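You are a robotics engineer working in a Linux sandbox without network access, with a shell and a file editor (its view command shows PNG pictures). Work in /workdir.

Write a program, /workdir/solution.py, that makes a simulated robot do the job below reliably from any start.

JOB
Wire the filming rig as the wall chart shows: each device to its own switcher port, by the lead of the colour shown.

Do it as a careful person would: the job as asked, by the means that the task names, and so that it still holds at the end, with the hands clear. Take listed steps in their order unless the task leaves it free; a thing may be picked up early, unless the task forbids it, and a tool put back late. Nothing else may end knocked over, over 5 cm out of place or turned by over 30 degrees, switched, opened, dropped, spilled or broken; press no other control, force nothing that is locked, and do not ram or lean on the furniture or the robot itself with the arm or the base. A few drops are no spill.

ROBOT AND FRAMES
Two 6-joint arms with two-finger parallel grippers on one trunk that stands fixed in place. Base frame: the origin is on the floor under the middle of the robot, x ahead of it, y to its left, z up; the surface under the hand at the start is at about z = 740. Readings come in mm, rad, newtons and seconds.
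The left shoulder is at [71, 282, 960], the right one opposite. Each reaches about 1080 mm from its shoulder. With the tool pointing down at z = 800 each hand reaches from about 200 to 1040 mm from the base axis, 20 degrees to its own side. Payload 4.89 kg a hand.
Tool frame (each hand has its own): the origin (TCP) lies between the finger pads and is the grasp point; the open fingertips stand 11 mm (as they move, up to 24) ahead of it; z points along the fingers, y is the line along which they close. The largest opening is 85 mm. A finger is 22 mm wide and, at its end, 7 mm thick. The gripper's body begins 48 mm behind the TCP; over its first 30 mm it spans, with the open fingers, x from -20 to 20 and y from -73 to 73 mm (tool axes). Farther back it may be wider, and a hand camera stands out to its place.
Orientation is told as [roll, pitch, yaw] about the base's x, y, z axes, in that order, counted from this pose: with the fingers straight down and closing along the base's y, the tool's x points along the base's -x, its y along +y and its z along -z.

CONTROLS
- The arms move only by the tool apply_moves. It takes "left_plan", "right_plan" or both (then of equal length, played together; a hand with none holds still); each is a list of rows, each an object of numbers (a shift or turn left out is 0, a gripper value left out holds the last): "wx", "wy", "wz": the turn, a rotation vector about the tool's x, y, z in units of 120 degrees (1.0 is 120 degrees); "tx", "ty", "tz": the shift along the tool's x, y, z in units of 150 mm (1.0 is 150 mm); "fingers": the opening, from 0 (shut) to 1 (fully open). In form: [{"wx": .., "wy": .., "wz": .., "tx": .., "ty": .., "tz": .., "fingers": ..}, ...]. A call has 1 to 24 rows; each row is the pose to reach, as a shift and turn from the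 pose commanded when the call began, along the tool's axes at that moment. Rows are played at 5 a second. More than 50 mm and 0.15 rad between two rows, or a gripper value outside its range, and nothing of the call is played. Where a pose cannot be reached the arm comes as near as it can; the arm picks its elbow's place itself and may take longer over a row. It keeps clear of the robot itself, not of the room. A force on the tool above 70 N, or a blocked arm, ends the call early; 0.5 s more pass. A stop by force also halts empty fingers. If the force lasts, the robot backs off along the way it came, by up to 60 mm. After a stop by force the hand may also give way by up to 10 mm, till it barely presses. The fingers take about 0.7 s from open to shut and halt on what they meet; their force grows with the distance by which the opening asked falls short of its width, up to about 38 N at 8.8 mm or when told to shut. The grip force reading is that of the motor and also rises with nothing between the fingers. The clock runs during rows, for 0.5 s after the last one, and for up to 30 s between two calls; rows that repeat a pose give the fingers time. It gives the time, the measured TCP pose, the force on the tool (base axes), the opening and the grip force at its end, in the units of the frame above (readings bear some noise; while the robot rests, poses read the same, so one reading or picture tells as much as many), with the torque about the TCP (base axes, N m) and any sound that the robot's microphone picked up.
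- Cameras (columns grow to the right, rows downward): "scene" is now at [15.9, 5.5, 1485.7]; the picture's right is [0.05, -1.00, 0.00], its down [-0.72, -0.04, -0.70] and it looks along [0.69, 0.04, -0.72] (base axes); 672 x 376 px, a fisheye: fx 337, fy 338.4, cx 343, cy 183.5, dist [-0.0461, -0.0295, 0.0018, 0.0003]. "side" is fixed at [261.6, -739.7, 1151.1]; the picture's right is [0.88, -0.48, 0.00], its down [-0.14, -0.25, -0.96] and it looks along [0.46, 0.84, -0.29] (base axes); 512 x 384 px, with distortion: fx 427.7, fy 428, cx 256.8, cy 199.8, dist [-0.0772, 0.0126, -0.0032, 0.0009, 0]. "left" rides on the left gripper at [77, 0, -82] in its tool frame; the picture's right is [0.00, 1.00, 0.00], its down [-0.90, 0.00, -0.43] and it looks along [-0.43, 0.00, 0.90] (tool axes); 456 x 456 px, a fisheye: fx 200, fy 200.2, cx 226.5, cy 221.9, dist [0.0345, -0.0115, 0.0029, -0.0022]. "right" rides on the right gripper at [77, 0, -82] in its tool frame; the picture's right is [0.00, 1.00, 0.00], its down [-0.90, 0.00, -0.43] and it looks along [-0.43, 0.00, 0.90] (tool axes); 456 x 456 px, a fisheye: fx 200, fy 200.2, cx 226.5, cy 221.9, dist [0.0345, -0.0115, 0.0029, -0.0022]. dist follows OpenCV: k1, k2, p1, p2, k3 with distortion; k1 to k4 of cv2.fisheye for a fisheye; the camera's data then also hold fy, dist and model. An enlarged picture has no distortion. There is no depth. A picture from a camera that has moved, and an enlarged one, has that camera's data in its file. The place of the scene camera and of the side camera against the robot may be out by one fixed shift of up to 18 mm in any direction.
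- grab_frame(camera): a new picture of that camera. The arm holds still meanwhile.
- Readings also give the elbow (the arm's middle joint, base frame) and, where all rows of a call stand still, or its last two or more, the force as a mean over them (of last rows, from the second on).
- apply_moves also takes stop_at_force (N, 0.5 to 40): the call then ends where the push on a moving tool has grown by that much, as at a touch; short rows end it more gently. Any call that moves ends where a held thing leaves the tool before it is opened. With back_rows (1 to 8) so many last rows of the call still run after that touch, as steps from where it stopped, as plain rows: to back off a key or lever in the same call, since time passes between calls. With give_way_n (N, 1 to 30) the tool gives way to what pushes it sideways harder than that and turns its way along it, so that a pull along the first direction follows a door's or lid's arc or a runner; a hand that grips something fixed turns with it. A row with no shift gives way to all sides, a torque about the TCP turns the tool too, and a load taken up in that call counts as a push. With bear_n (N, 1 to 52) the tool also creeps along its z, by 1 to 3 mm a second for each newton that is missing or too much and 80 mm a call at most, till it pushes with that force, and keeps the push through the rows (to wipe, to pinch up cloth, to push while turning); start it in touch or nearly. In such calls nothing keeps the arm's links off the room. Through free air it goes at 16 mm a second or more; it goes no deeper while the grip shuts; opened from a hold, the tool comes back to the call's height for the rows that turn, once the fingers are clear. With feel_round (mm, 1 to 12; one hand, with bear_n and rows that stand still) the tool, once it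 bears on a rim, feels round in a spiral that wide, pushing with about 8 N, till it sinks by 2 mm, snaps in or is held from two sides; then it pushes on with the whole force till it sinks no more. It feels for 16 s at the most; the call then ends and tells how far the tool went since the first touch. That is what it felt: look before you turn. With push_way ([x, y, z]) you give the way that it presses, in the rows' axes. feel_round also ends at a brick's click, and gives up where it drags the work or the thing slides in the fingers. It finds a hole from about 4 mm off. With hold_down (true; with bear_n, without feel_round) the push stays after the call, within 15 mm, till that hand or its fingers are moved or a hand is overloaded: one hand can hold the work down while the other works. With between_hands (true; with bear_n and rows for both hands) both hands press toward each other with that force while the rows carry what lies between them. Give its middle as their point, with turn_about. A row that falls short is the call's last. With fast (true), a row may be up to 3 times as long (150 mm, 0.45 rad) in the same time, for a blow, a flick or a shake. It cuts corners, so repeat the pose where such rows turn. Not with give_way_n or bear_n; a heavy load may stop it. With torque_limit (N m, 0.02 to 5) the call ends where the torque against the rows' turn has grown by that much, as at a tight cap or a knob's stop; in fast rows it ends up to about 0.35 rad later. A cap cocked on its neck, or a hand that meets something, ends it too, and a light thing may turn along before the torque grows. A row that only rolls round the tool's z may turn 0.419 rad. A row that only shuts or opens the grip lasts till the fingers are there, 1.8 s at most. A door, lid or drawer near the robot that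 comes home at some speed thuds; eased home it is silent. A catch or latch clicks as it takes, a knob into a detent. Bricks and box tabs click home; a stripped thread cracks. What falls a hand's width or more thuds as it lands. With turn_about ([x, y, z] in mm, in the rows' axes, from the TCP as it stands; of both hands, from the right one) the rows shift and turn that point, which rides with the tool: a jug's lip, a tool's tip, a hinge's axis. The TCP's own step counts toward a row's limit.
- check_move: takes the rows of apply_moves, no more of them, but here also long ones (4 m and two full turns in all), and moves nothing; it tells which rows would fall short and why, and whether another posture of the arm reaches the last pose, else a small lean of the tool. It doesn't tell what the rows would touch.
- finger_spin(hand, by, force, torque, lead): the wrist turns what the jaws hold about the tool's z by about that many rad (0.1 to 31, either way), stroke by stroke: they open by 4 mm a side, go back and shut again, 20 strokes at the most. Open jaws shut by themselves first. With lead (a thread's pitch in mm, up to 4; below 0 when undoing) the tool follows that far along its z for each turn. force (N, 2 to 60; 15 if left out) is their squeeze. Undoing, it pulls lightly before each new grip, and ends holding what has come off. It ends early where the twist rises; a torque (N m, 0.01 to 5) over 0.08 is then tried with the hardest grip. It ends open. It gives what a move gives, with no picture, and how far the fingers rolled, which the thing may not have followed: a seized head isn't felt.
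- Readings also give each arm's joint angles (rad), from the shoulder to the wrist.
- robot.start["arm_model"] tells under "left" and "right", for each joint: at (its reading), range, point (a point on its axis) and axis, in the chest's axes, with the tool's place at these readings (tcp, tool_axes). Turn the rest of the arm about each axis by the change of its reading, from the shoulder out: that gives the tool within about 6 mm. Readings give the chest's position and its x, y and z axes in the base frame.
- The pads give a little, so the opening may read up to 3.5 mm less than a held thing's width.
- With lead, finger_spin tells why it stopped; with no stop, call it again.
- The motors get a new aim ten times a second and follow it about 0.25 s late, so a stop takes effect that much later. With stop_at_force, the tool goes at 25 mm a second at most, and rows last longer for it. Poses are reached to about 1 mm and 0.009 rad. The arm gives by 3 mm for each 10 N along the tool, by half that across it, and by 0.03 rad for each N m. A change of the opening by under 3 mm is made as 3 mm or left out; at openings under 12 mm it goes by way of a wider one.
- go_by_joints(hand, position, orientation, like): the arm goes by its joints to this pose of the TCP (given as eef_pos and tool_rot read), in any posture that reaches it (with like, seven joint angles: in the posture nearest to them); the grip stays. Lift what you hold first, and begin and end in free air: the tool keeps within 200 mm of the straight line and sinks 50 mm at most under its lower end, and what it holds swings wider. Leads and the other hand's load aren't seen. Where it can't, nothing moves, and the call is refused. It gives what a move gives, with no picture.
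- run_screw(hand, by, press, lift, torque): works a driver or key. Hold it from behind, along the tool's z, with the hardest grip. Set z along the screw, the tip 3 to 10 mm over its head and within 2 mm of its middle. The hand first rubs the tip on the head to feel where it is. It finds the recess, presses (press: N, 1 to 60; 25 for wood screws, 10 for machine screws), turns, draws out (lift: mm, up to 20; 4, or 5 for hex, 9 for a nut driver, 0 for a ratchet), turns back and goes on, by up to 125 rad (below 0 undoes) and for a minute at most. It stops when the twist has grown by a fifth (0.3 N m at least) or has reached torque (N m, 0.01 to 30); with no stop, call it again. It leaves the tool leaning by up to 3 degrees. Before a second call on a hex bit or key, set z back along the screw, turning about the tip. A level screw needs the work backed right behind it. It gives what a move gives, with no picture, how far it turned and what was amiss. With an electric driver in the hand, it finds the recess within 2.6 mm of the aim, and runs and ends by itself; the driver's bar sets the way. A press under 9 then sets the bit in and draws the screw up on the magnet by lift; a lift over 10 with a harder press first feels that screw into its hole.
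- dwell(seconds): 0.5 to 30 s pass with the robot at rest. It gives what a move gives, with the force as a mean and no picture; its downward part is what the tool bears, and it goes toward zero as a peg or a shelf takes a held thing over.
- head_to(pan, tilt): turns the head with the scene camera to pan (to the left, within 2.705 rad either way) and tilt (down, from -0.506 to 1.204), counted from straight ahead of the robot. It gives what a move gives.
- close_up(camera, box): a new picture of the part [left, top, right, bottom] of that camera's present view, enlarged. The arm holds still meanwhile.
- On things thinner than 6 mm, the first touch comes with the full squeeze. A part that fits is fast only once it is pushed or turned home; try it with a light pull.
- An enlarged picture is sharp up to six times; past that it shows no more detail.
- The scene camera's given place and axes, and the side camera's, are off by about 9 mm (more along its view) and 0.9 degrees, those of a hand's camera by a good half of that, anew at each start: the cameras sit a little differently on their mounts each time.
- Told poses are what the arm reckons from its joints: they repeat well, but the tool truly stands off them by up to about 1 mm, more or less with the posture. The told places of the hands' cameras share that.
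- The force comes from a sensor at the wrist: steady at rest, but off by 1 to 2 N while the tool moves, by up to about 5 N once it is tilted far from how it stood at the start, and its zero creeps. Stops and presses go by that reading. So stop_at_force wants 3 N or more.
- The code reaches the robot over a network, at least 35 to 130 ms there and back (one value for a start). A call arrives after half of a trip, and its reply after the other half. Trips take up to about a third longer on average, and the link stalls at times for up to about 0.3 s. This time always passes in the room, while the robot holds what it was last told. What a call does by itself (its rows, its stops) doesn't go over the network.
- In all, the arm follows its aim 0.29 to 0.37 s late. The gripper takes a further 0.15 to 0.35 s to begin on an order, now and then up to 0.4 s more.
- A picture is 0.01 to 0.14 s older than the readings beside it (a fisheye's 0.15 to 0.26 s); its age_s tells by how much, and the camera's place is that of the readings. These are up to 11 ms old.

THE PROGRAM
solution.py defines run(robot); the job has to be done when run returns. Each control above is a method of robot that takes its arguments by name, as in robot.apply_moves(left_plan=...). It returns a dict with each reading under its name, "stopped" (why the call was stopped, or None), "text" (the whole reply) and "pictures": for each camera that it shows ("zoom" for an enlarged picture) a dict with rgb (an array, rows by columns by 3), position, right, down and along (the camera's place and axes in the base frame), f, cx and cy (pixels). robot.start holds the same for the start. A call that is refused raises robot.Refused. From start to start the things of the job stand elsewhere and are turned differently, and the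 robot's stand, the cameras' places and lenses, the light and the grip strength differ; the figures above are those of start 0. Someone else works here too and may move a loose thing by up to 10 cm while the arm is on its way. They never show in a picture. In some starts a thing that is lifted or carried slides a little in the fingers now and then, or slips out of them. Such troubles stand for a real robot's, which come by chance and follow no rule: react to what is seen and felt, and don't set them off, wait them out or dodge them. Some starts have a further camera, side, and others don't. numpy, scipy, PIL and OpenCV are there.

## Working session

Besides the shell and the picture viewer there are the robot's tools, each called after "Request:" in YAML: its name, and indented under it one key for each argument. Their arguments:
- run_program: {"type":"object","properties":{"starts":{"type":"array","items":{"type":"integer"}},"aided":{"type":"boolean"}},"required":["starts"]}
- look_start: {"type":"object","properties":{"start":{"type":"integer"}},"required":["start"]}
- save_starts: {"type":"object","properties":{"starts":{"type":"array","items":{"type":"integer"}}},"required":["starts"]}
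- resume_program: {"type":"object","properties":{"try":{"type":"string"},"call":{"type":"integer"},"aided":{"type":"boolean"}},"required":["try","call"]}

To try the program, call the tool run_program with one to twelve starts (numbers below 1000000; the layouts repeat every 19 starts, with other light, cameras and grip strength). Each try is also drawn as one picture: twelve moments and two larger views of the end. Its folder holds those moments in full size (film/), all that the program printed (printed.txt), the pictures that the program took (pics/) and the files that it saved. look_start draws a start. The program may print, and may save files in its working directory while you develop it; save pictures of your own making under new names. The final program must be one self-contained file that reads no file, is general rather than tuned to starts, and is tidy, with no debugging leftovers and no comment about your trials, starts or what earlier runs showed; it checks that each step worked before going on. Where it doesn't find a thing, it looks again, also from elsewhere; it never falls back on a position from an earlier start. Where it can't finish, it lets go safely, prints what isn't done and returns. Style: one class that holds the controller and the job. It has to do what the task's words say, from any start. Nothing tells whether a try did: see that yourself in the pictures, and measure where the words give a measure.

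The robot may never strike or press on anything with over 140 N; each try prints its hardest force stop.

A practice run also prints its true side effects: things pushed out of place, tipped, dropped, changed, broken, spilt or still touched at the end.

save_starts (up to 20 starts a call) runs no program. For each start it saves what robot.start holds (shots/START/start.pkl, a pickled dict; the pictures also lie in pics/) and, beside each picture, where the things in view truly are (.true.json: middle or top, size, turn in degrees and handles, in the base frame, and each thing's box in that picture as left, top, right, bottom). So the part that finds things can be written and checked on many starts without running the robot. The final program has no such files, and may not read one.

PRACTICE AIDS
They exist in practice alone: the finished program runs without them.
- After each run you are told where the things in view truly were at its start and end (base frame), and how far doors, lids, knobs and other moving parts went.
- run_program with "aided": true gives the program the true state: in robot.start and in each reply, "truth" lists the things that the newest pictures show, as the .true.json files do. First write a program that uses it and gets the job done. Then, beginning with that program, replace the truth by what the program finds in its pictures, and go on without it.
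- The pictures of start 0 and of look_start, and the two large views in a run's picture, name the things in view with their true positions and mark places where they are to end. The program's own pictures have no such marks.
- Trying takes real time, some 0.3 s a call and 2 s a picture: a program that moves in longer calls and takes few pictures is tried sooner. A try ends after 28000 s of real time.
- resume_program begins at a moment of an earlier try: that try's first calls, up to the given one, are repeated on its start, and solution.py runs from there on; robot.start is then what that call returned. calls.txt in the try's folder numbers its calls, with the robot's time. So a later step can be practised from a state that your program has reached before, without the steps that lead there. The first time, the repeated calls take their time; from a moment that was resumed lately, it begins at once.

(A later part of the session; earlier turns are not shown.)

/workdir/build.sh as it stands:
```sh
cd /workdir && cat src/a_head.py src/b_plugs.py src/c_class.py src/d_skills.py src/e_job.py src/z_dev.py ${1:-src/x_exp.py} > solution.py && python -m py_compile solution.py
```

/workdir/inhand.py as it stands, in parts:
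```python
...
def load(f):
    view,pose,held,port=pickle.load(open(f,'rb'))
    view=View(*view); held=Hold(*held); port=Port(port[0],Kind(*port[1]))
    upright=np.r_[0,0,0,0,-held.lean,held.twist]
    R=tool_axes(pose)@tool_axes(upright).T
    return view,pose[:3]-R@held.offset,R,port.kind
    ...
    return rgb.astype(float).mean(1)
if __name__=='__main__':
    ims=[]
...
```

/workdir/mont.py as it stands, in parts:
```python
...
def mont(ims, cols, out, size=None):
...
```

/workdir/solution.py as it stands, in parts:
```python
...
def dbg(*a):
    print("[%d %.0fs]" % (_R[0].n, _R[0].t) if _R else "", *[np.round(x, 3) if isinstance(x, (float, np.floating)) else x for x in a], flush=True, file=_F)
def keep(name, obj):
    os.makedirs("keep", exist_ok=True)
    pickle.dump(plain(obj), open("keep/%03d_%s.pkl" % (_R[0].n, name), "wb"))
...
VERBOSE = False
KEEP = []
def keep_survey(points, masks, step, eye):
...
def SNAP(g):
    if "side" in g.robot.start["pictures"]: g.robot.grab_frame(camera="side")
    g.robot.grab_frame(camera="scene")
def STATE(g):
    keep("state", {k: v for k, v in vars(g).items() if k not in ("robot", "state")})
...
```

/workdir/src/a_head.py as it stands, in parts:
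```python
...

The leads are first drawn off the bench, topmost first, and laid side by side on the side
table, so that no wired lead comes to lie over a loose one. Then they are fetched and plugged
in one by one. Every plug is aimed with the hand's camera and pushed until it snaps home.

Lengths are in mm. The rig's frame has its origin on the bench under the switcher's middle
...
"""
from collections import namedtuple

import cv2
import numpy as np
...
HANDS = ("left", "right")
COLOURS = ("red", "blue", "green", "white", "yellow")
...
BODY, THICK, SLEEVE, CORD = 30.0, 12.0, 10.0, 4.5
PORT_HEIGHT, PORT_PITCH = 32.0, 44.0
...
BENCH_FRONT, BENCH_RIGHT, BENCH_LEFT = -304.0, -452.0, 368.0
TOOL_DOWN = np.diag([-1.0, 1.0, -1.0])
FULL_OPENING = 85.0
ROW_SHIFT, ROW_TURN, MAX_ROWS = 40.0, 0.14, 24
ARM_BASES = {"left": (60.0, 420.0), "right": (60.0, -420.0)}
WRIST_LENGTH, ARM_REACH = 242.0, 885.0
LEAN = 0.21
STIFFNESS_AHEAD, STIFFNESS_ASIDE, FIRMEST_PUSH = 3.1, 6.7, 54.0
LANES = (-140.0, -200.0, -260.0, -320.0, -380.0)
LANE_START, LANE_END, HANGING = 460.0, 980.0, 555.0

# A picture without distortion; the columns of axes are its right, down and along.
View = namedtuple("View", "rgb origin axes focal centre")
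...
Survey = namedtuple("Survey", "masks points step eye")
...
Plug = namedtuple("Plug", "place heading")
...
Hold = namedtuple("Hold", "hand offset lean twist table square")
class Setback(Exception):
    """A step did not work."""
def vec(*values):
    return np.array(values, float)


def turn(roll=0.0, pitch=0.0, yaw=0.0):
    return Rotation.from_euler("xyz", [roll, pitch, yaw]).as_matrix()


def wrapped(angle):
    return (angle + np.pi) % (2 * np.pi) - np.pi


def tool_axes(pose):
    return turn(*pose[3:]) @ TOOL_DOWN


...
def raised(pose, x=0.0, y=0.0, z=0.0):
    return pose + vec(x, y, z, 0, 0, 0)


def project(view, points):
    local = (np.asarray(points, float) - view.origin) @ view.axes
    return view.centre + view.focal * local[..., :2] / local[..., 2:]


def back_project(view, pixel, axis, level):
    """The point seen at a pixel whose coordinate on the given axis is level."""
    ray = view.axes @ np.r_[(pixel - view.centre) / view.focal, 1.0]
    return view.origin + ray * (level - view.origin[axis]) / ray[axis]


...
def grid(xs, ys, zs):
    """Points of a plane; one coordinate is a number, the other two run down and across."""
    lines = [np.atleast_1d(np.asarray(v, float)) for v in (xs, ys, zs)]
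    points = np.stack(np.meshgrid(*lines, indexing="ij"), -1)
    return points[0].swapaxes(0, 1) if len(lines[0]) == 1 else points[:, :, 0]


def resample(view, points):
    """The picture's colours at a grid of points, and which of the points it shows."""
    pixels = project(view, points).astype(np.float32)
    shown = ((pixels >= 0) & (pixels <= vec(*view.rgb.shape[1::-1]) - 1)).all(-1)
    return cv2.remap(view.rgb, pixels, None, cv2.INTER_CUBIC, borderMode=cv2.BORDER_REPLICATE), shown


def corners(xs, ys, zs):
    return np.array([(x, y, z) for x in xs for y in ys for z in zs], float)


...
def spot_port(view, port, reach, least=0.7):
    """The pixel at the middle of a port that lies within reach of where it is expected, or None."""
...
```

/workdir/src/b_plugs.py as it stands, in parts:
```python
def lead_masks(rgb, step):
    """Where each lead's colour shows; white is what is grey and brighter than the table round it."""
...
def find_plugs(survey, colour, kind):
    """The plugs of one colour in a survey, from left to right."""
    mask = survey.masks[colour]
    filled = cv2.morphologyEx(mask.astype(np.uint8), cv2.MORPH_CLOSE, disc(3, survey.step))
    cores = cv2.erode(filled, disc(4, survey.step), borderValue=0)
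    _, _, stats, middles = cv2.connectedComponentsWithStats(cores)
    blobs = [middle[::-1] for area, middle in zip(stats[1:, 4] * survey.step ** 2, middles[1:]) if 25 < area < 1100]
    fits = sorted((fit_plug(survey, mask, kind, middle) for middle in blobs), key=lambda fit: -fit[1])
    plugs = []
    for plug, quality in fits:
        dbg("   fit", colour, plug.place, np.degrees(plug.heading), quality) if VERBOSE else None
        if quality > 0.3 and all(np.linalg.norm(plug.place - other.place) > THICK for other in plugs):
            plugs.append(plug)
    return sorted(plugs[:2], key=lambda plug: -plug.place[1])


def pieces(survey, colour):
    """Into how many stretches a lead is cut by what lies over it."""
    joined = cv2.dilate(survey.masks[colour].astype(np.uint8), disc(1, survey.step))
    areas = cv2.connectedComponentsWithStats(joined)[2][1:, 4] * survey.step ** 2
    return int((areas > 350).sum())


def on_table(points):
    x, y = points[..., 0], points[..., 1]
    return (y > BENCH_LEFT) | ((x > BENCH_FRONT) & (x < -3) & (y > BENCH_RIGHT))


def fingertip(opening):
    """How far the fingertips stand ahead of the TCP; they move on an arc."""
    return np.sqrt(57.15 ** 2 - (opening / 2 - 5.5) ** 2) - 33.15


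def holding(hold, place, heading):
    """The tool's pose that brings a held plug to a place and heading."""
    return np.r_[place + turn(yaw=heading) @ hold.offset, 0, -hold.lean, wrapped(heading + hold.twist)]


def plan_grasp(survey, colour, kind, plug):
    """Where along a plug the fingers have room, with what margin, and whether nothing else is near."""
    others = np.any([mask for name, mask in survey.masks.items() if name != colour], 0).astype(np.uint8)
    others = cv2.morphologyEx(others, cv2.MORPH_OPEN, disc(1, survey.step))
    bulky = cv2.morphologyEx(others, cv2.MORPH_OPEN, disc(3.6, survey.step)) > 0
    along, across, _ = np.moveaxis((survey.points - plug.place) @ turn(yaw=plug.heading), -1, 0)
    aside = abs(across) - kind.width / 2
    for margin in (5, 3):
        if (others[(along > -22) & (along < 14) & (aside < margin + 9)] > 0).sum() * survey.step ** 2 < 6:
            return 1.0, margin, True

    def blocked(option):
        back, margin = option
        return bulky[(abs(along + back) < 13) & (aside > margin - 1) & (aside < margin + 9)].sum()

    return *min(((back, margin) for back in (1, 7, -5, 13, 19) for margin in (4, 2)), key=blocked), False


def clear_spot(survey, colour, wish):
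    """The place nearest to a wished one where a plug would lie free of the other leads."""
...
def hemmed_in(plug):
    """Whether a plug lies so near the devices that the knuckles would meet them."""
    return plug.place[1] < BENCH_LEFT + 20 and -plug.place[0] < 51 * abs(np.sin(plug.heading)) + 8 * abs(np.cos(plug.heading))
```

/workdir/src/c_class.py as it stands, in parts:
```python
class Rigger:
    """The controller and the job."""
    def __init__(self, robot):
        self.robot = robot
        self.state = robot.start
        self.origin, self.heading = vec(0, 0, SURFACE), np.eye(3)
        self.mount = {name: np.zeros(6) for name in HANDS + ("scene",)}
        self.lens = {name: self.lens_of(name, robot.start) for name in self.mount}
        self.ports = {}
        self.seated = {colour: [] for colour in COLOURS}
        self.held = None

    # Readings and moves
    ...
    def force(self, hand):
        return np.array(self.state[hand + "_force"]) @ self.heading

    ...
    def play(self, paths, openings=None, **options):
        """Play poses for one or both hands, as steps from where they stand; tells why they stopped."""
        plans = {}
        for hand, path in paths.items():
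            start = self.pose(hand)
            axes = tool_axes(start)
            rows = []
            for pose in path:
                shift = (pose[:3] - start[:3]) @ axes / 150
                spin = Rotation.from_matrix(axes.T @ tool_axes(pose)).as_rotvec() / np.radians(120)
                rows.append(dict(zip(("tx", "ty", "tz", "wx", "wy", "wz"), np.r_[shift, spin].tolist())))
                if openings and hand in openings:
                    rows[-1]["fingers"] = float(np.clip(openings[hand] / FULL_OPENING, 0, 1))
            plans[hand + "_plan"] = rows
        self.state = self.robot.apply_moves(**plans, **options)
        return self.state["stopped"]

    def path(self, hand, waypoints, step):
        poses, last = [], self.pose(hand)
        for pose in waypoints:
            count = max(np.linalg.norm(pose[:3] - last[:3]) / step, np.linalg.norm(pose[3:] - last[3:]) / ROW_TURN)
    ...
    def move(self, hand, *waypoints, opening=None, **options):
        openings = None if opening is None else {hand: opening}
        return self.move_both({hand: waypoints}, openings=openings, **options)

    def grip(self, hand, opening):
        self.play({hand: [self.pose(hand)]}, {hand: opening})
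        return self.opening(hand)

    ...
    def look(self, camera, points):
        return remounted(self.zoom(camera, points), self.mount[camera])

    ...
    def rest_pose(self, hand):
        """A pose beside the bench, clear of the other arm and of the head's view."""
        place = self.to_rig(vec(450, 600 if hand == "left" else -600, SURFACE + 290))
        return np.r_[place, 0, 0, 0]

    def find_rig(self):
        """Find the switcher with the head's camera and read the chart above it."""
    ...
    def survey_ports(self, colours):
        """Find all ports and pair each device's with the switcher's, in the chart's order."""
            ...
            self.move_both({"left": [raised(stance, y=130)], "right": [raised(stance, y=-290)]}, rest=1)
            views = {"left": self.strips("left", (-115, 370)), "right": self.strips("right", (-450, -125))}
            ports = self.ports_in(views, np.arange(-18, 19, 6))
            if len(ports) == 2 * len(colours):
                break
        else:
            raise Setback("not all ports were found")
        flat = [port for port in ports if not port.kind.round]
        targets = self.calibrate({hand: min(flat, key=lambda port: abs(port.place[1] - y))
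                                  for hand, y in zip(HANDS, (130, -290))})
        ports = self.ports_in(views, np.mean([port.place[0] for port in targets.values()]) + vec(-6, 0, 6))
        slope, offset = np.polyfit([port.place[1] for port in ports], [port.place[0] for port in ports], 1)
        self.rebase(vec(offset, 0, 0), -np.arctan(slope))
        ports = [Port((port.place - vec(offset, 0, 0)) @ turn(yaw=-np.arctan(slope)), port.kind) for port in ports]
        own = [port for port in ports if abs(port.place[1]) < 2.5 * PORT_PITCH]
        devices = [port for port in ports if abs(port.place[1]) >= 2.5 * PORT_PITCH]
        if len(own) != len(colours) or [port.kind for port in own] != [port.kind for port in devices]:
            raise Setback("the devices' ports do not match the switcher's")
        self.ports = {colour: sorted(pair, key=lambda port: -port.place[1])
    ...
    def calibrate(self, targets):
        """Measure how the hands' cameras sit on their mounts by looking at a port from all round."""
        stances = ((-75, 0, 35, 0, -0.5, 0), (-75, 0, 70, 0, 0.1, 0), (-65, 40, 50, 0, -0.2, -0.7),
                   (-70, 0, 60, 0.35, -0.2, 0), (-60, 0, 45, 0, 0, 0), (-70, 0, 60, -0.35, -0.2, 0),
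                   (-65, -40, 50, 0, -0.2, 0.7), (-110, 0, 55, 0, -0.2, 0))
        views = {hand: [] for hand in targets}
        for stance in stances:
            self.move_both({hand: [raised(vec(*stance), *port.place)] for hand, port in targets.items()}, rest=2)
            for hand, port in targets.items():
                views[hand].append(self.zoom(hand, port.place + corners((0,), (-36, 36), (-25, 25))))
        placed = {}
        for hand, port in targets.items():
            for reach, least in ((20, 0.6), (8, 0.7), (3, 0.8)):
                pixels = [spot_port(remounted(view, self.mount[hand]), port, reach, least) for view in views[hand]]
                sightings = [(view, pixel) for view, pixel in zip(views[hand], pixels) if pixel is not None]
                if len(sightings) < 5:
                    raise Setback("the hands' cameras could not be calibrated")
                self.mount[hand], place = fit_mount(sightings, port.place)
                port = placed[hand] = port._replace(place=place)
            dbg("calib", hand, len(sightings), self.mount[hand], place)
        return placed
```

View /workdir/v/inh.png

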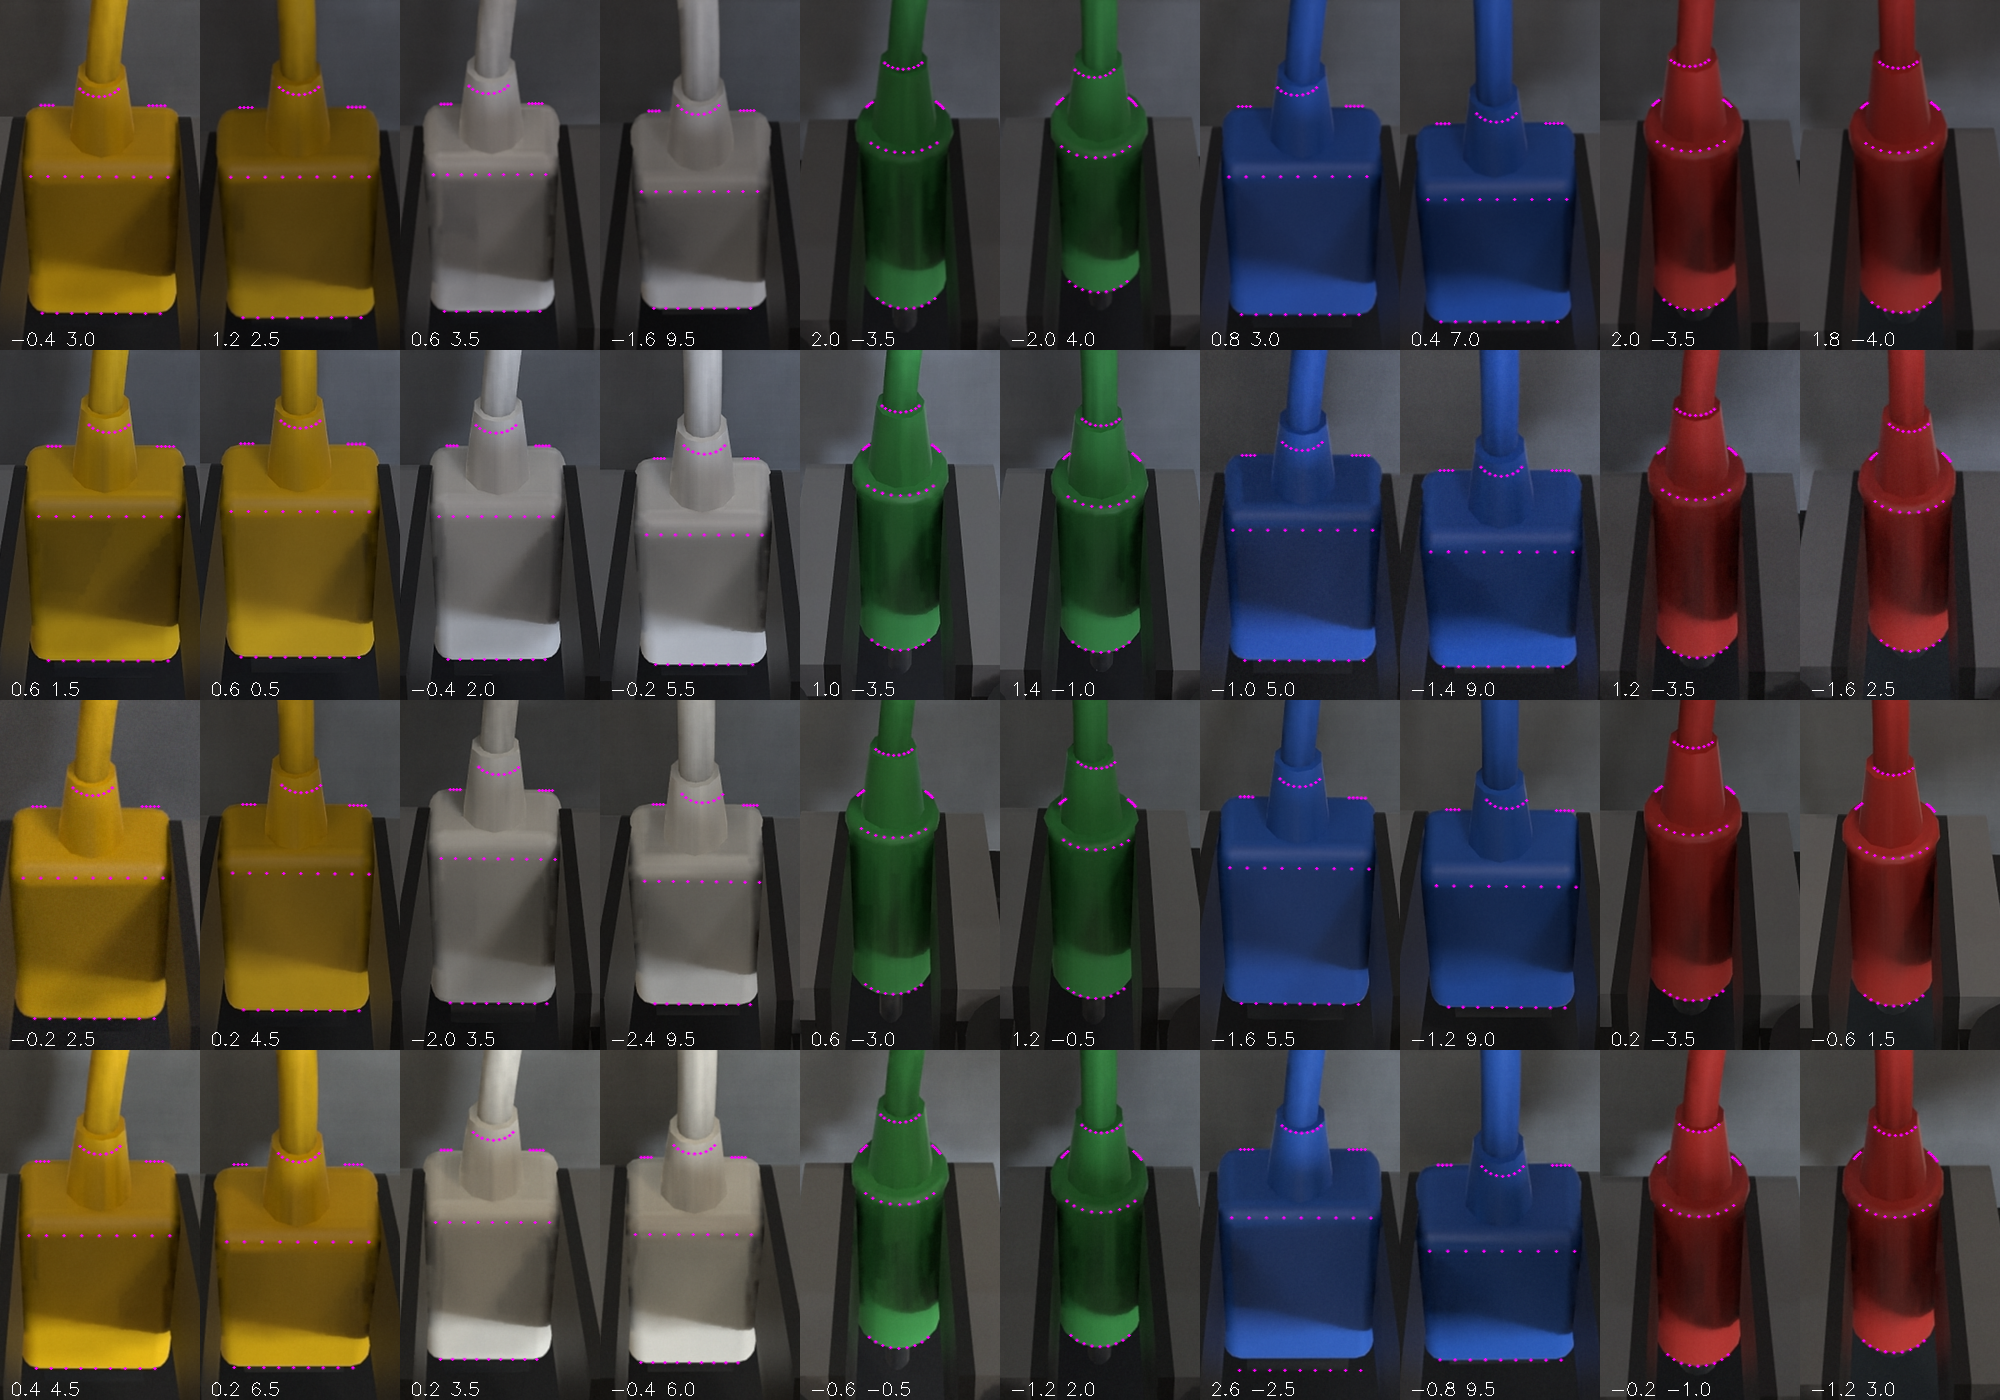

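```bash
cd /workdir && cat > inhand2.py <<'EOF'
from inhand import *
def plug_edges(kind):
    """Points on the edges that run across a plug seen from behind and above."""
    share = np.linspace(-1, 1, 10)
    outer = np.sign(share) * (1 - abs(share) / 4)
    bevel = BR if kind.round else BF
    end, top = BODY / 2 - bevel, THICK / 2 - bevel
    edges = [np.column_stack(np.broadcast_arrays(-BODY / 2 - SLEEVE, 2.4 * np.sin(share), 2.4 * np.cos(share)))]
    for x, z, across in ((end, top, 0.8 * share), (-end, top, 0.8 * share), (-end, -top, outer)):
        y, z = (top * np.sin(across), z * np.cos(across)) if kind.round else ((kind.width / 2 - 2) * across, z)
        edges.append(np.column_stack(np.broadcast_arrays(x, y, z)))
    return np.vstack(edges)
PIV=vec(BODY/2,0,-THICK/2)
def fit_held(view,place,R,kind):
    img=cv2.GaussianBlur(np.sqrt(view.rgb.astype(np.float32)),(0,0),1.5)
    g=np.linalg.norm(np.gradient(img,axis=0),axis=-1)**0.7
    pts=plug_edges(kind)
    shifts=np.arange(-8,8.01,.2); pitches=np.radians(np.arange(-15,25.1,.5))
    turned=np.array([(pts-PIV)@turn(pitch=p).T+PIV for p in pitches])
    P=turned[:,None]+shifts[None,:,None,None]*vec(1,0,0)
    px=project(view,place+P@R.T)
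    S=ndimage.map_coordinates(g,[px[...,1],px[...,0]],order=1).mean(-1)
    i,j=np.unravel_index(S.argmax(),S.shape)
    return shifts[j],pitches[i],S[i,j]/np.median(S),px[i,j],S
BR,BF=float(sys.argv[2]),float(sys.argv[3])
if __name__=='__main__':
    ims=[]
    fs=sys.argv[4:]
    T=[]
    for f0,f in zip(fs[::2],fs[1::2]):
        a=fit_held(*load(f0))
        view,place,R,kind=load(f)
        dx,p,s,px,S=fit_held(view,place,R,kind)
        T.append((a[0],np.degrees(a[1]),dx,np.degrees(p),s))
        im=view.rgb[...,::-1].copy()
        for q in px: cv2.circle(im,tuple(np.round(q*16).astype(int)),16,(255,0,255),-1,cv2.LINE_AA,4)
        cv2.putText(im,'%.1f %.1f'%(dx,np.degrees(p)),(140,345),0,0.6,(255,255,255),1)
        ims.append(im[:350,130:330])
    T=np.array(T).reshape(-1,10,5); np.set_printoptions(precision=1,suppress=True,linewidth=200)
    for k in (2,1,3,4): print(T[...,k])
    import mont
    mont.mont(ims,10,sys.argv[1])
EOF
F=$(for s in 9 1 7 13; do ls runs/011_start$s/keep/*aim*; done); python inhand2.py v/inh.png 0.25 0.7 $F; echo;  python inhand2.py v/inh.png 0.1 0.8 $F
```

```text
[[ 0.8  2.8  2.2 -0.2  1.2 -2.6  2.2  2.   1.   0.8]
 [ 2.4  2.4  1.4  1.4  0.   0.6  0.6  0.   0.  -2.2]
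 [ 1.   1.8 -0.4 -1.  -0.2  1.   0.2  0.2 -1.  -1.4]
 [ 2.2  0.6  1.8  1.2 -1.2 -1.6 -0.2  0.4 -0.8 -1.8]]
[[ 0.5 -0.5 -1.   6.5 -1.5  5.   0.   2.5 -0.5 -1. ]
 [-2.5 -2.  -3.5  1.  -0.5  1.5  1.   5.5 -0.5  3.5]
 [ 0.   1.5 -1.5  5.5  0.   0.   0.5  4.5 -0.5  3.5]
 [ 0.   6.  -1.5  2.   0.5  2.5  0.5  6.5  0.   3.5]]
[[ 0.5 -2.  -0.5  6.  -1.5  5.   0.   3.  -0.5 -1. ]
 [-3.5 -4.5 -3.   1.  -0.5  1.5  0.5  5.5 -0.5  3.5]
 [ 0.   0.  -1.5  5.5 -0.5  0.   0.5  5.   0.   4. ]
 [ 0.   6.  -0.5  2.   0.5  2.5  1.   6.5  0.   4. ]]
[[5.7 5.7 5.7 6.3 5.  4.3 5.6 5.1 4.4 4.8]
 [5.6 6.5 7.7 7.8 5.1 4.9 5.7 4.7 5.1 4.4]
 [5.1 6.7 5.8 6.9 4.6 3.6 6.3 5.4 5.  4.6]
 [5.7 5.6 6.5 7.1 5.3 5.3 5.7 5.1 5.5 4.9]]

[[ 1.6  3.4  2.8  0.2  0.4 -3.   3.2  2.2  0.6  0.2]
 [ 3.   2.8  1.6  1.8 -0.6  0.   1.   0.6 -0.2 -2.6]
 [ 1.8  2.6  0.4 -0.4 -0.6  0.2  0.4  0.6 -1.2 -1.8]
 [ 2.8  1.2  2.4  1.4 -1.8 -2.2  0.2  0.8 -1.2 -2.2]]
[[-2.  -3.  -1.5  5.5  1.5  5.5 -2.5  2.   0.  -0.5]
 [-5.  -4.5 -4.   0.   0.   2.5  0.5  4.5  0.   4. ]
 [-2.  -2.  -4.5  4.5  0.5  1.   0.   4.   0.   4.5]
 [-2.   3.5 -3.   1.   1.5  3.5  0.5  5.5  0.5  4.5]]
[[-2.  -3.  -2.   5.5  1.   5.5 -3.   2.5  0.   0. ]
 [-5.  -5.  -3.5  0.5  0.5  2.5  0.   4.   0.   4. ]
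 [-2.5 -2.5 -3.5  4.   0.5  1.   0.   4.   0.5  4.5]
 [-2.   4.5 -2.   1.5  1.5  3.5  0.5  5.5  0.5  4.5]]
[[5.7 5.8 5.7 5.9 5.2 4.2 5.9 4.9 4.5 4.9]
 [5.6 6.5 7.5 7.4 5.3 5.4 5.6 4.6 4.9 4. ]
 [5.1 6.8 6.2 7.  4.7 3.5 6.3 5.6 4.8 4.5]
 [5.5 5.2 6.5 7.  4.4 4.9 5.9 4.7 5.  4.3]]
```

```bash
cd /workdir && cp -r src v/src_011 && python - <<'EOF'
import re
def sub(path, old, new, count=1):
    s=open(path).read()
    assert s.count(old)>=1, (path, old)
    assert count!=1 or s.count(old)==1, (path, old, s.count(old))
    open(path,'w').write(s.replace(old,new))

sub('src/a_head.py','''The leads are first drawn off the bench, topmost first, and laid side by side on the side
table, so that no wired lead comes to lie over a loose one. Then they are fetched and plugged
in one by one. Every plug is aimed with the hand's camera and pushed until it snaps home.
''','''The leads are first lifted off the bench, topmost first, and laid side by side on the side
table, so that no wired lead comes to lie over a loose one. Then they are fetched and plugged
in one by one. Every plug is aimed with the hand's camera and pushed until it snaps home.
Last, every port is looked at once more.
''')

sub('src/b_plugs.py','''def pieces(survey, colour):''','''def plug_edges(kind):
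    """Points on the edges that run across a plug as seen from behind and above."""
    share = np.linspace(-1, 1, 10)
    beside_sleeve = np.sign(share) * (1 - abs(share) / 4)
    bevel = 0.25 if kind.round else 0.6
    end, top = BODY / 2 - bevel, THICK / 2 - bevel
    edges = [(-BODY / 2 - SLEEVE, 2.4 * np.sin(share), 2.4 * np.cos(share))]
    for x, z, across in ((end, top, 0.8 * share), (-end, top, 0.8 * share), (-end, -top, beside_sleeve)):
        arc, line = (x, top * np.sin(across), z * np.cos(across)), (x, (kind.width / 2 - 2) * across, z)
        edges.append(arc if kind.round else line)
    return np.vstack([np.column_stack(np.broadcast_arrays(*edge)) for edge in edges])


def tipped(points, pitch):
    """A plug's points with its tail raised about its lower front edge."""
    pivot = vec(BODY / 2, 0, -THICK / 2)
    return (points - pivot) @ turn(pitch=pitch).T + pivot


def gauge_plug(view, place, axes, kind):
    """By how much a plug lies ahead of an expected place and how far its tail is raised, or None."""
    smooth = cv2.GaussianBlur(np.sqrt(view.rgb.astype(np.float32)), (0, 0), 1.5)
    steps = np.linalg.norm(np.gradient(smooth, axis=0), axis=-1) ** 0.7
    shifts, pitches = np.arange(-12, 8, 0.2), np.radians(np.arange(-15, 25, 0.5))
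    edges = np.array([tipped(plug_edges(kind), pitch) for pitch in pitches])
    pixels = project(view, place + (edges[:, None] + shifts[:, None, None] * vec(1, 0, 0)) @ axes.T)
    scores = ndimage.map_coordinates(steps, [pixels[..., 1], pixels[..., 0]], order=1).mean(-1)
    row, column = np.unravel_index(scores.argmax(), scores.shape)
    dbg("  gauge", shifts[column], np.degrees(pitches[row]), scores.max() / np.median(scores))
    return (shifts[column], pitches[row]) if scores.max() > 2.6 * np.median(scores) else None


def pieces(survey, colour):''')
sub('src/b_plugs.py','''    return plug.place[1] < BENCH_LEFT + 20 and -plug.place[0] < 51 * abs(np.sin(plug.heading)) + 8 * abs(np.cos(plug.heading))''',
'''    knuckles = 51 * abs(np.sin(plug.heading)) + 8 * abs(np.cos(plug.heading))
    return plug.place[1] < BENCH_LEFT + 20 and -plug.place[0] < knuckles''')
sub('src/b_plugs.py','''        dbg("   fit", colour, plug.place, np.degrees(plug.heading), quality) if VERBOSE else None
''','')
sub('src/b_plugs.py','''def plan_grasp(''','''def finger_offset(opening, lean, back, gap):
    """The TCP's offset from a lying plug when the fingertips are that far back and above the table."""
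    up = fingertip(opening) * np.cos(lean) + FINGER_WIDTH / 2 * np.sin(lean) + gap - THICK / 2
    return vec(-back - fingertip(opening) * np.sin(lean), 0, up)


def plan_grasp(''')
sub('src/a_head.py','FULL_OPENING = 85.0\n','FULL_OPENING, FINGER_WIDTH = 85.0, 22.0\n')

sub('src/c_class.py','''        self.seated = {colour: [] for colour in COLOURS}
        self.held = None
''','''        self.seated = set()
        self.held = None
        self.snapped = False
''')
sub('src/c_class.py','''        self.state = self.robot.apply_moves(**plans, **options)
''','''        try:
            self.state = self.robot.apply_moves(**plans, **options)
        except self.robot.Refused as refusal:
            raise Setback(f"a move was refused: {refusal}") from refusal
        self.snapped |= "snap" in str(self.state.get("heard"))
''')
sub('src/c_class.py','''        targets = self.calibrate({hand: min(flat, key=lambda port: abs(port.place[1] - y))
                                  for hand, y in zip(HANDS, (130, -290))})
''','''        for ys in ((130, -290), (40, -400)):
            targets = self.calibrate({hand: min(flat, key=lambda port: abs(port.place[1] - y))
                                      for hand, y in zip(HANDS, ys)})
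            if targets:
                break
        else:
            raise Setback("the hands' cameras could not be calibrated")
''')
sub('src/c_class.py','''                    raise Setback("the hands' cameras could not be calibrated")
                self.mount''','''                    self.mount[hand] = np.zeros(6)
                    return None
                self.mount''')
sub('src/c_class.py','''        """Measure how the hands' cameras sit on their mounts by looking at a port from all round."""''',
'''        """Measure how each hand's camera sits by looking at a port from all round; gives the ports, or None."""''')
EOF
cat > src/d_skills.py <<'EOF'

    # Finding plugs

    def kind(self, colour):
        return self.ports[colour][0].kind

    def anchors(self, colour):
        """The places on the bench's plan where a lead is plugged in."""
        return [port.place[:2] for end, port in enumerate(self.ports[colour]) if (colour, end) in self.seated]

    def stretch(self, hand, pose):
        """How far a pose puts the wrist from its arm's base."""
        wrist = self.origin + self.heading @ (pose[:3] - WRIST_LENGTH * tool_axes(pose)[:, 2])
        return np.linalg.norm(wrist[:2] - ARM_BASES[hand])

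    def travel(self, hand, pose, opening=None, rest=1):
        """Take an empty hand to a pose, over what lies on the bench and with the other hand out of the way."""
        for mover, goal in [(other, self.rest_pose(other)) for other in HANDS if other != hand] + [(hand, pose)]:
            start = self.pose(mover)
            route = [goal]
            if np.linalg.norm(goal[:2] - start[:2]) > 45 or abs(goal[5] - start[5]) > 0.6:
                route = [np.r_[min(p[0], -90), p[1], max(p[2], 100), p[3:]] for p in (start, goal)] + route
            elif mover != hand:
                continue
            stopped = self.move(mover, *route, opening=opening if mover == hand else None, rest=rest)
            if stopped:
                raise Setback(f"the {mover} hand was stopped on its way: {stopped}")

    def look_from(self, stance, opening=FULL_OPENING):
        """Bring a hand to a stance, the left one unless it is far off; gives that hand."""
        hand = min(HANDS, key=lambda name: self.stretch(name, stance) - (150 if name == "left" else 0))
        self.travel(hand, stance, opening)
        return hand

    def survey(self, hand, xs, ys, step):
        """Map the leads on a part of the table, tile by tile, from where the hand stands."""
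        points = grid(np.arange(*xs, step), np.arange(*ys, step), THICK / 2)
        masks = {colour: np.zeros(points.shape[:2], bool) for colour in COLOURS}
        rows, columns = (np.array_split(np.arange(n), int(np.ceil(n * step / 230))) for n in points.shape[:2])
        for tile in (np.ix_(r, c) for r in rows for c in columns):
            view = self.look(hand, points[tile][[0, 0, -1, -1], [0, -1, 0, -1]])
            rgb, shown = resample(view, points[tile])
            for colour, mask in lead_masks(rgb, step).items():
                masks[colour][tile] = mask & shown & on_table(points[tile])
            KEEP.append((tile, rgb))
        keep_survey(points, masks, step, view.origin)
        return Survey(masks, points, step, view.origin)

    def overview(self, y, span):
        """Survey the table's whole depth round a given y."""
        hand = self.look_from(vec(-130, y, max(0.5 * span + 120, 245), 0, 0, 0))
        front = BENCH_FRONT if y + span < BENCH_LEFT + 60 else LANES[-1] - 78
        return self.survey(hand, (front, 0), (max(y - span, BENCH_RIGHT), y + span), 0.8)

    def search(self, colour, y):
        """A lead's loose plug near a given y, else wherever it lies, and the survey that shows it."""
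        for middle, span in [(y, 200)] + sorted([(-30, 440), (660, 380)], key=lambda look: abs(look[0] - y)):
            survey = self.overview(middle, span)
            plugs = [plug for plug in find_plugs(survey, colour, self.kind(colour))
                     if all(np.linalg.norm(plug.place[:2] - anchor) > 40 for anchor in self.anchors(colour))]
            if plugs:
                return min(plugs, key=lambda plug: abs(plug.place[1] - y)), survey
        raise Setback(f"no loose {colour} plug is to be seen")

    def inspect(self, hand, colour, plug):
        """Look at a plug from close by, following it if it lies elsewhere than thought."""
        for _ in range(3):
            yaw = plug.heading if abs(plug.heading) < WIDEST_YAW else wrapped(plug.heading + np.pi)
            x, y, _ = plug.place - turn(yaw=yaw) @ vec(12, 0, 0)
            self.travel(hand, vec(min(x, -70), y, 80, 0, -LEAN, yaw), 60, rest=2)
            x, y, _ = plug.place
            survey = self.survey(hand, (x - 50, x + 50), (y - 50, y + 50), 0.4)
            plugs = find_plugs(survey, colour, self.kind(colour))
            if not plugs:
                break
            seen = min(plugs, key=lambda other: np.linalg.norm(other.place - plug.place))
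            if np.linalg.norm(seen.place - plug.place) < 14 and abs(wrapped(seen.heading - plug.heading)) < 0.35:
                return seen, survey
            plug = seen
        raise Setback(f"the {colour} plug is not where it was seen")

    # Handling plugs

    def draw_out(self, hand, plug):
        """Reach behind a plug's sleeve with shut fingertips and sweep it away from the devices."""
        side, tilt = np.sign(plug.heading), 0.58
        tips = vec(-8.8, plug.place[1] - 27 * np.sin(plug.heading), 4.8)
        behind = np.r_[tips + fingertip(0) * vec(-np.sin(tilt), 0, np.cos(tilt)), -side * tilt, 0, side * np.pi / 2]
        above = raised(behind, x=-13, z=25)
        self.move(hand, raised(above, x=-30, z=25), above, opening=0, rest=1)
        self.move(hand, behind, step=6, rest=1, stop_at_force=10)
        dbg("  draw", self.pose(hand) - behind, self.force(hand))
        swept = raised(self.pose(hand), x=-38)
        self.move(hand, swept, step=8, stop_at_force=15)
        self.move(hand, raised(swept, x=3, z=50))

    def take(self, hand, colour, plug):
        """Grip a plug by its sides: down to the table where it lies free, else above the cords near it."""
        plug, survey = self.inspect(hand, colour, plug)
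        for _ in range(3):
            if hemmed_in(plug):
                self.draw_out(hand, plug)
                plug, survey = self.inspect(hand, colour, plug._replace(place=plug.place - vec(18, 0, 0)))
        kind = self.kind(colour)
        back, margin, square = plan_grasp(survey, colour, kind, plug)
        twist = 0 if abs(plug.heading) < WIDEST_YAW else np.pi
        square = square and not twist
        lean, opening = LEAN if square else 0.0, kind.width + 2 * margin
        hold = Hold(hand, finger_offset(kind.width, lean, back, 0.4 if square else 4.5), lean, twist, 0.0, square)
        grasp = holding(hold, plug.place, plug.heading)
        self.move(hand, raised(grasp, z=22), opening=opening, rest=1)
        touch = grasp.copy()
        if square:
            touch[2] = THICK / 2 + finger_offset(opening, lean, back, -2)[2]
        stopped = self.move(hand, touch, step=6, rest=1, stop_at_force=28)
        short = self.pose(hand)[2] - touch[2]
        dbg("  take", colour, hand, plug.place, np.degrees(plug.heading), back, margin, square, "short", short, self.force(hand))
        if short > 4.5:
            raise Setback(f"the fingers landed on something beside the {colour} plug")
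        table = short - 2 if square else 0.0
        if square:
            self.move(hand, raised(grasp, z=table if stopped else table + short))
        width = self.grip(hand, 0)
        offset = (self.pose(hand)[:3] - plug.place - vec(0, 0, table)) @ turn(yaw=plug.heading) * vec(1, 0, 1)
        dbg("  grip", width, offset, hold.offset, table, self.force(hand))
        if width < 5:
            raise Setback(f"the fingers missed the {colour} plug")
        self.held = hold._replace(offset=offset, table=table, square=square and -1.5 < width - kind.width < 0.8)
        return plug

    def held_axes(self):
        upright = np.r_[0, 0, 0, 0, -self.held.lean, self.held.twist]
        return tool_axes(self.pose(self.held.hand)) @ tool_axes(upright).T

    def held_place(self):
        return self.pose(self.held.hand)[:3] - self.held_axes() @ self.held.offset

    def carry(self, *stations, step=25, **options):
        """Take the held plug through stations (x, y, z, heading)."""
        hand = self.held.hand
        route = [holding(self.held, vec(*station[:3]), station[3]) for station in stations]
        stopped = self.move(hand, *route, step=step, **options)
        if stopped:
            self.grip(hand, 0)
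        if self.opening(hand) < 5:
            self.held = None
            raise Setback("a plug slipped out of the fingers")
        if stopped:
            raise Setback(f"a plug could not be carried on: {stopped}")

    def let_go(self, hand):
        self.held = None
        self.grip(hand, self.opening(hand) + 9)
        pose = self.pose(hand)
        self.move(hand, raised(pose, *(-45 * tool_axes(pose)[:, 2])))

    def lay(self, x, y, heading):
        self.carry((x, y, THICK / 2 + 10, heading))
        hand = self.held.hand
        self.move(hand, holding(self.held, vec(x, y, THICK / 2 + 0.8), heading), step=5, stop_at_force=12)
        self.let_go(hand)
        return Plug(vec(x, y, THICK / 2), heading)

    def park(self, colour, plug, lane):
        """Lift a lead by its left plug till it hangs free, and lay it along a lane of the side table."""
        plug = self.take("left", colour, plug)
        x, y, _ = plug.place
        along, end = np.pi / 2, LANE_END
        while self.stretch("left", holding(self.held, vec(lane, end, 0), along)) > ARM_REACH + 15:
            end -= 10
        self.carry((min(x, -65), y, 40, plug.heading), (min(x, -130), min(y, 180), 280, along),
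                   (-190, 110, HANGING, along), step=35, rest=2)
        SNAP(self)
        self.carry((max(lane, BENCH_FRONT + 40), BENCH_LEFT + 20, HANGING, along),
                   (lane, LANE_START, HANGING, along), step=26, rest=4)
        self.carry((lane, LANE_START + 30, HANGING - 90, along), (lane, end - 230, 300, along),
                   (lane, end, 25, along), step=30)
        self.lay(lane, end, along)

    # Plugging in

    def view_port(self, hand, place, length):
        """An enlarged picture of a port and of the given length before it."""
        return self.look(hand, place + corners((-length, 0), (-16, 16), (-8, 8)))

    def check_hold(self, view, kind):
        """Correct the hold by how the plug is seen to sit in the fingers."""
        gauged = gauge_plug(view, self.held_place(), self.held_axes(), kind)
        if not gauged or abs(gauged[0]) > 4.5 or not -0.12 < gauged[1] < 0.25:
            raise Setback("a plug has slid in the fingers")
        shift, pitch = gauged
        offset = (self.held.offset - tipped(np.zeros(3), pitch) - vec(shift, 0, 0)) @ turn(pitch=pitch)
        self.held = self.held._replace(offset=offset, lean=self.held.lean + pitch)

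    def aim(self, port):
        """Bring the held plug up to a port; gives the place of its middle when its tip meets the face."""
        reach = vec(port.kind.tip + BODY / 2, 0, 0)
        place = expected = port.place + vec(0, 0, self.held.table)
        sighted = False
        for gap in (28, 18):
            self.carry(*[(*(place - reach - vec(more + gap, 0, 0)), 0) for more in (4, 0)], step=15, rest=2)
            view = self.view_port(self.held.hand, place, gap + port.kind.tip + BODY + SLEEVE)
            keep("aim", [view, self.pose(self.held.hand), self.held, port])
            self.check_hold(view, port.kind)
            pixel = spot_port(view, port._replace(place=place), 6)
            if pixel is not None:
                # One view cannot tell height from depth; the port's height is the surer of the two.
                seen = back_project(view, pixel, 0, expected[0])
                slope = (seen[2] - view.origin[2]) / (seen[0] - view.origin[0])
                share = (seen[2] - expected[2]) / (2.0 * slope ** 2 + 0.4)
                place = vec(expected[0] - 2.0 * slope * share, seen[1], expected[2] + 0.15 * share)
                sighted = True
                dbg("  aim", seen - expected, place - expected)
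        if not sighted:
            raise Setback("the port is not to be seen past the plug")
        return place - reach

    def push(self, port, contact, step):
        """Push the held plug at a port, harder as long as it gives, till it snaps; tells how deep it got."""
        hand = self.held.hand
        idle, load = self.force(hand), np.zeros(3)
        dbg("  at", self.held_place() - contact, idle)
        self.snapped = False
        for _ in range(9):
            easing = 0.5 * load / STIFFNESS_ASIDE * (abs(load) > 2.5)
            goal = holding(self.held, self.held_place() + vec(step, *easing[1:]), 0)
            stopped = self.move(hand, goal, step=3, rest=1)
            load, depth = self.force(hand) - idle, self.held_place()[0] - contact[0]
            dbg("  push", self.held_place() - contact, load, self.pose(hand)[3:], self.snapped)
            on_face = depth < 1.2 and -load[0] > 10
            if self.snapped or stopped or on_face or -load[0] > FIRMEST_PUSH - 2 or depth > port.kind.tip + 6:
                break
            step = min(5, (FIRMEST_PUSH + load[0]) / STIFFNESS_AHEAD)
        slack = max(-load[0] - 2, 0) / STIFFNESS_AHEAD
        self.move(hand, holding(self.held, self.held_place() - vec(slack, 0, 0), 0), step=6, rest=1)
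        dbg("  eased", self.held_place() - contact, self.force(hand) - idle)
        return depth

    def insert(self, port):
        """Plug the held plug into a port, trying a little higher, lower and aside if it meets the face."""
        contact = self.aim(port)
        for y, z in ((0, 0), (0, 1.5), (0, -1.3), (0, 3), (1.3, 1), (-1.3, 1)):
            for gap in (10, 6.5, 3.5):
                self.carry((*(contact + vec(-gap, y, z)), 0), rest=1)
            depth = self.push(port, contact + vec(0, y, z), 9.5)
            if self.snapped:
                self.let_go(self.held.hand)
                return
            contact[0] += np.clip(depth, -3, 0)
            self.carry((*(self.held_place() - vec(max(depth, 0) + 8, 0, 0)), 0), step=6)
        raise Setback("a plug did not go home")

    def press_home(self, hand, port, shift):
        """Grip a plug that stands out of its port and push it in; tells whether it is home."""
        hold = Hold(hand, finger_offset(port.kind.width, LEAN, 1, 0.4), LEAN, 0, 0.0, True)
        grasp = holding(hold, port.place + vec(shift - BODY / 2, 0, 0), 0)
        self.travel(hand, raised(grasp, z=25), port.kind.width + 10)
        if self.move(hand, grasp, step=6, rest=1, stop_at_force=10) or self.grip(hand, 0) < 5:
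            self.let_go(hand)
            return False
        self.held = hold
        depth = self.push(port, port.place - vec(port.kind.tip + BODY / 2, 0, 0), 4)
        self.let_go(hand)
        return self.snapped or abs(depth - port.kind.tip) < 3

    def is_home(self, port):
        """Look whether a plug still sits in a port; one that stands out is pressed in."""
        hand = self.look_from(vec(-65, port.place[1], 95, 0, -LEAN, 0))
        view = self.view_port(hand, port.place, 60)
        keep("home", [view, port])
        if spot_port(view, port, 3, 0.8) is not None:
            return False
        shift, _ = gauge_plug(view, port.place - vec(BODY / 2, 0, 0), np.eye(3), port.kind) or (-5, 0)
        return shift > -4 or self.press_home(hand, port, shift)
EOF
cat > src/e_job.py <<'EOF'

    # The job

    def recover(self, setback):
        """Put down what is held and lift the hands clear."""
        print(f"Setback: {setback}.")
        dbg("SETBACK", setback)
        with suppress(Setback):
            if self.held:
                x, y, _ = self.held_place()
                heading = wrapped(self.pose(self.held.hand)[5] - self.held.twist)
                self.carry((min(x, -150), y, 45, heading))
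                self.lay(min(x, -150), y, heading)
        for hand in HANDS:
            if self.pose(hand)[2] < 70 or self.held and self.held.hand == hand:
                with suppress(Setback):
                    self.let_go(hand)

    def clear_bench(self, order):
        """Park leads, topmost first, till at most one is left that can be wired first; gives what is left."""
        lying = []
        for _ in range(2 * len(order)):
            try:
                survey = self.overview(-30, 440)
                plugs = {colour: find_plugs(survey, colour, self.kind(colour)) for colour in order}
                lying = [name for name in order if any(plug.place[1] < BENCH_LEFT - 20 for plug in plugs[name])]
                rightward = {name: self.ports[name][1].place[1] < -3 * PORT_PITCH for name in lying}
                dbg("bench", {c: (pieces(survey, c), [p.place[:2].round().tolist() for p in plugs[c]]) for c in lying})
                if len(lying) < 2 and all(rightward.values()):
                    break
                colour = min(lying, key=lambda name: (pieces(survey, name) - len(plugs[name]), rightward[name],
                                                      -order.index(name)))
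                plug = plugs[colour][0] if len(plugs[colour]) == 2 else self.search(colour, 600)[0]
                self.park(colour, plug, LANES[order.index(colour)])
            except Setback as setback:
                self.recover(setback)
        return lying

    def choose_hand(self, plug, port):
        """The hand to take a plug with, and whether it reaches the port too."""
        poses = [np.r_[plug.place, 0, -LEAN, plug.heading], np.r_[port.place - vec(20, 0, 0), 0, -LEAN, 0]]
        stretches = {hand: [self.stretch(hand, pose) for pose in poses] for hand in HANDS}
        hand = min(HANDS, key=lambda name: max(stretches[name]))
        if max(stretches[hand]) < ARM_REACH:
            return hand, True
        return min(HANDS, key=lambda name: stretches[name][0]), False

    def bring(self, colour, plug, port):
        """Carry a plug just taken to the front of a port, drawing its lead clear of the devices."""
        x, y, _ = plug.place
        goal, heading = port.place[1], np.clip(plug.heading, -np.pi / 2, np.pi / 2)
        near = goal + np.clip(y - goal, -120, 120)
        between = (-115, near, 55, heading / 2) if self.anchors(colour) else (np.clip(x, -220, -130), near, 45, heading)
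        self.carry((min(x, -65), y, 45, plug.heading), between, (-85, goal, 48, 0))

    def relay(self, colour, plug, survey, wish):
        """Lay a plug just taken in a clear spot near a wished one, within its lead's slack."""
        for anchor in self.anchors(colour):
            slack = np.linalg.norm(plug.place[:2] - anchor) - 40
            wish = anchor + (wish - anchor) * min(slack / np.linalg.norm(wish - anchor), 1)
        x, y = clear_spot(survey, colour, wish)
        heading = np.clip(plug.heading, -np.pi / 2, np.pi / 2)
        self.carry((min(plug.place[0], -65), plug.place[1], 45, plug.heading), (x, y, 45, heading))
        return self.lay(x, y, heading)

    def connect(self, colour, end, y):
        """Plug a lead's loose end, which lies near a given y, into its left (0) or right (1) port."""
        port, plug = self.ports[colour][end], None
        for _ in range(8):
            try:
                if plug is None:
                    plug, survey = self.search(colour, y)
                hand, direct = self.choose_hand(plug, port)
                plug = self.take(hand, colour, plug)
                x, y, _ = plug.place
                if direct and self.held.square:
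                    self.bring(colour, plug, port)
                    self.insert(port)
                    self.seated.add((colour, end))
                    return
                plug = self.relay(colour, plug, survey, vec(np.clip(x, -240, -140), y) if direct else vec(*HANDOVER))
                y = plug.place[1]
            except Setback as setback:
                if self.held:
                    y = self.held_place()[1]
                self.recover(setback)
                plug = None

    def wire(self, colour, y):
        """Plug in a lead's loose ends; its right one lies near a given y."""
        right = self.ports[colour][1].place[1]
        for end, near in ((1, y), (0, right + 400)):
            if (colour, end) not in self.seated:
                self.connect(colour, end, near)

    def check_ports(self):
        """Look at every wired port and forget the plugs that are no longer in."""
        for colour, end in sorted(self.seated, key=lambda item: self.ports[item[0]][item[1]].place[1]):
            try:
                if not self.is_home(self.ports[colour][end]):
                    self.seated.remove((colour, end))
            except Setback as setback:
                self.recover(setback)

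    def do_job(self):
        colours = self.find_rig()
        self.survey_ports(colours)
        dbg("RIG", self.origin, self.heading[1, 0])
        order = colours[::-1]
        left_over = self.clear_bench(order)
        for _ in range(3):
            for colour in sorted(order, key=lambda name: name not in left_over):
                dbg("WIRE", colour)
                STATE(self)
                self.wire(colour, -280 if colour in left_over else LANE_START)
            STATE(self)
            self.check_ports()
            if len(self.seated) == 2 * len(colours):
                break

    def run(self):
        try:
            self.do_job()
        except Setback as setback:
            self.recover(setback)
        for hand in HANDS:
            with suppress(Setback):
                self.travel(hand, self.rest_pose(hand))
        undone = [colour for colour in COLOURS if not {(colour, 0), (colour, 1)} <= self.seated]
        print("Not wired: " + ", ".join(undone) + "." if undone else "All leads are wired.")
EOF
python - <<'EOF'
def sub(path, old, new):
    s=open(path).read(); assert s.count(old)==1,(old,s.count(old)); open(path,'w').write(s.replace(old,new))
sub('/workdir/src/a_head.py','from collections import namedtuple\n','from collections import namedtuple\nfrom contextlib import suppress\n')
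sub('/workdir/src/a_head.py','LEAN = 0.21\n','LEAN, WIDEST_YAW = 0.21, 2.1\n')
sub('/workdir/src/a_head.py','LANE_START, LANE_END, HANGING = 460.0, 980.0, 555.0\n','LANE_START, LANE_END, HANGING = 460.0, 980.0, 555.0\nHANDOVER = (-200.0, 60.0)\n')
EOF
cat > final.py <<'EOF'
import re
s=''.join(open('src/%s.py'%n).read() for n in ('a_head','b_plugs','c_class','d_skills','e_job'))
s=''.join(l for l in s.splitlines(True) if not re.match(r'\s*(dbg|keep|keep_survey|SNAP|STATE|KEEP\.append)\(',l))
s+='\n\ndef run(robot):\n    Rigger(robot).run()\n'
open('solution.py','w').write(s)
EOF
python final.py && python -m pyflakes solution.py 2>&1 | head; awk 'length>120' solution.py; sh build.sh && echo ok
```

```text
python3.13: No module named pyflakes
ok
```

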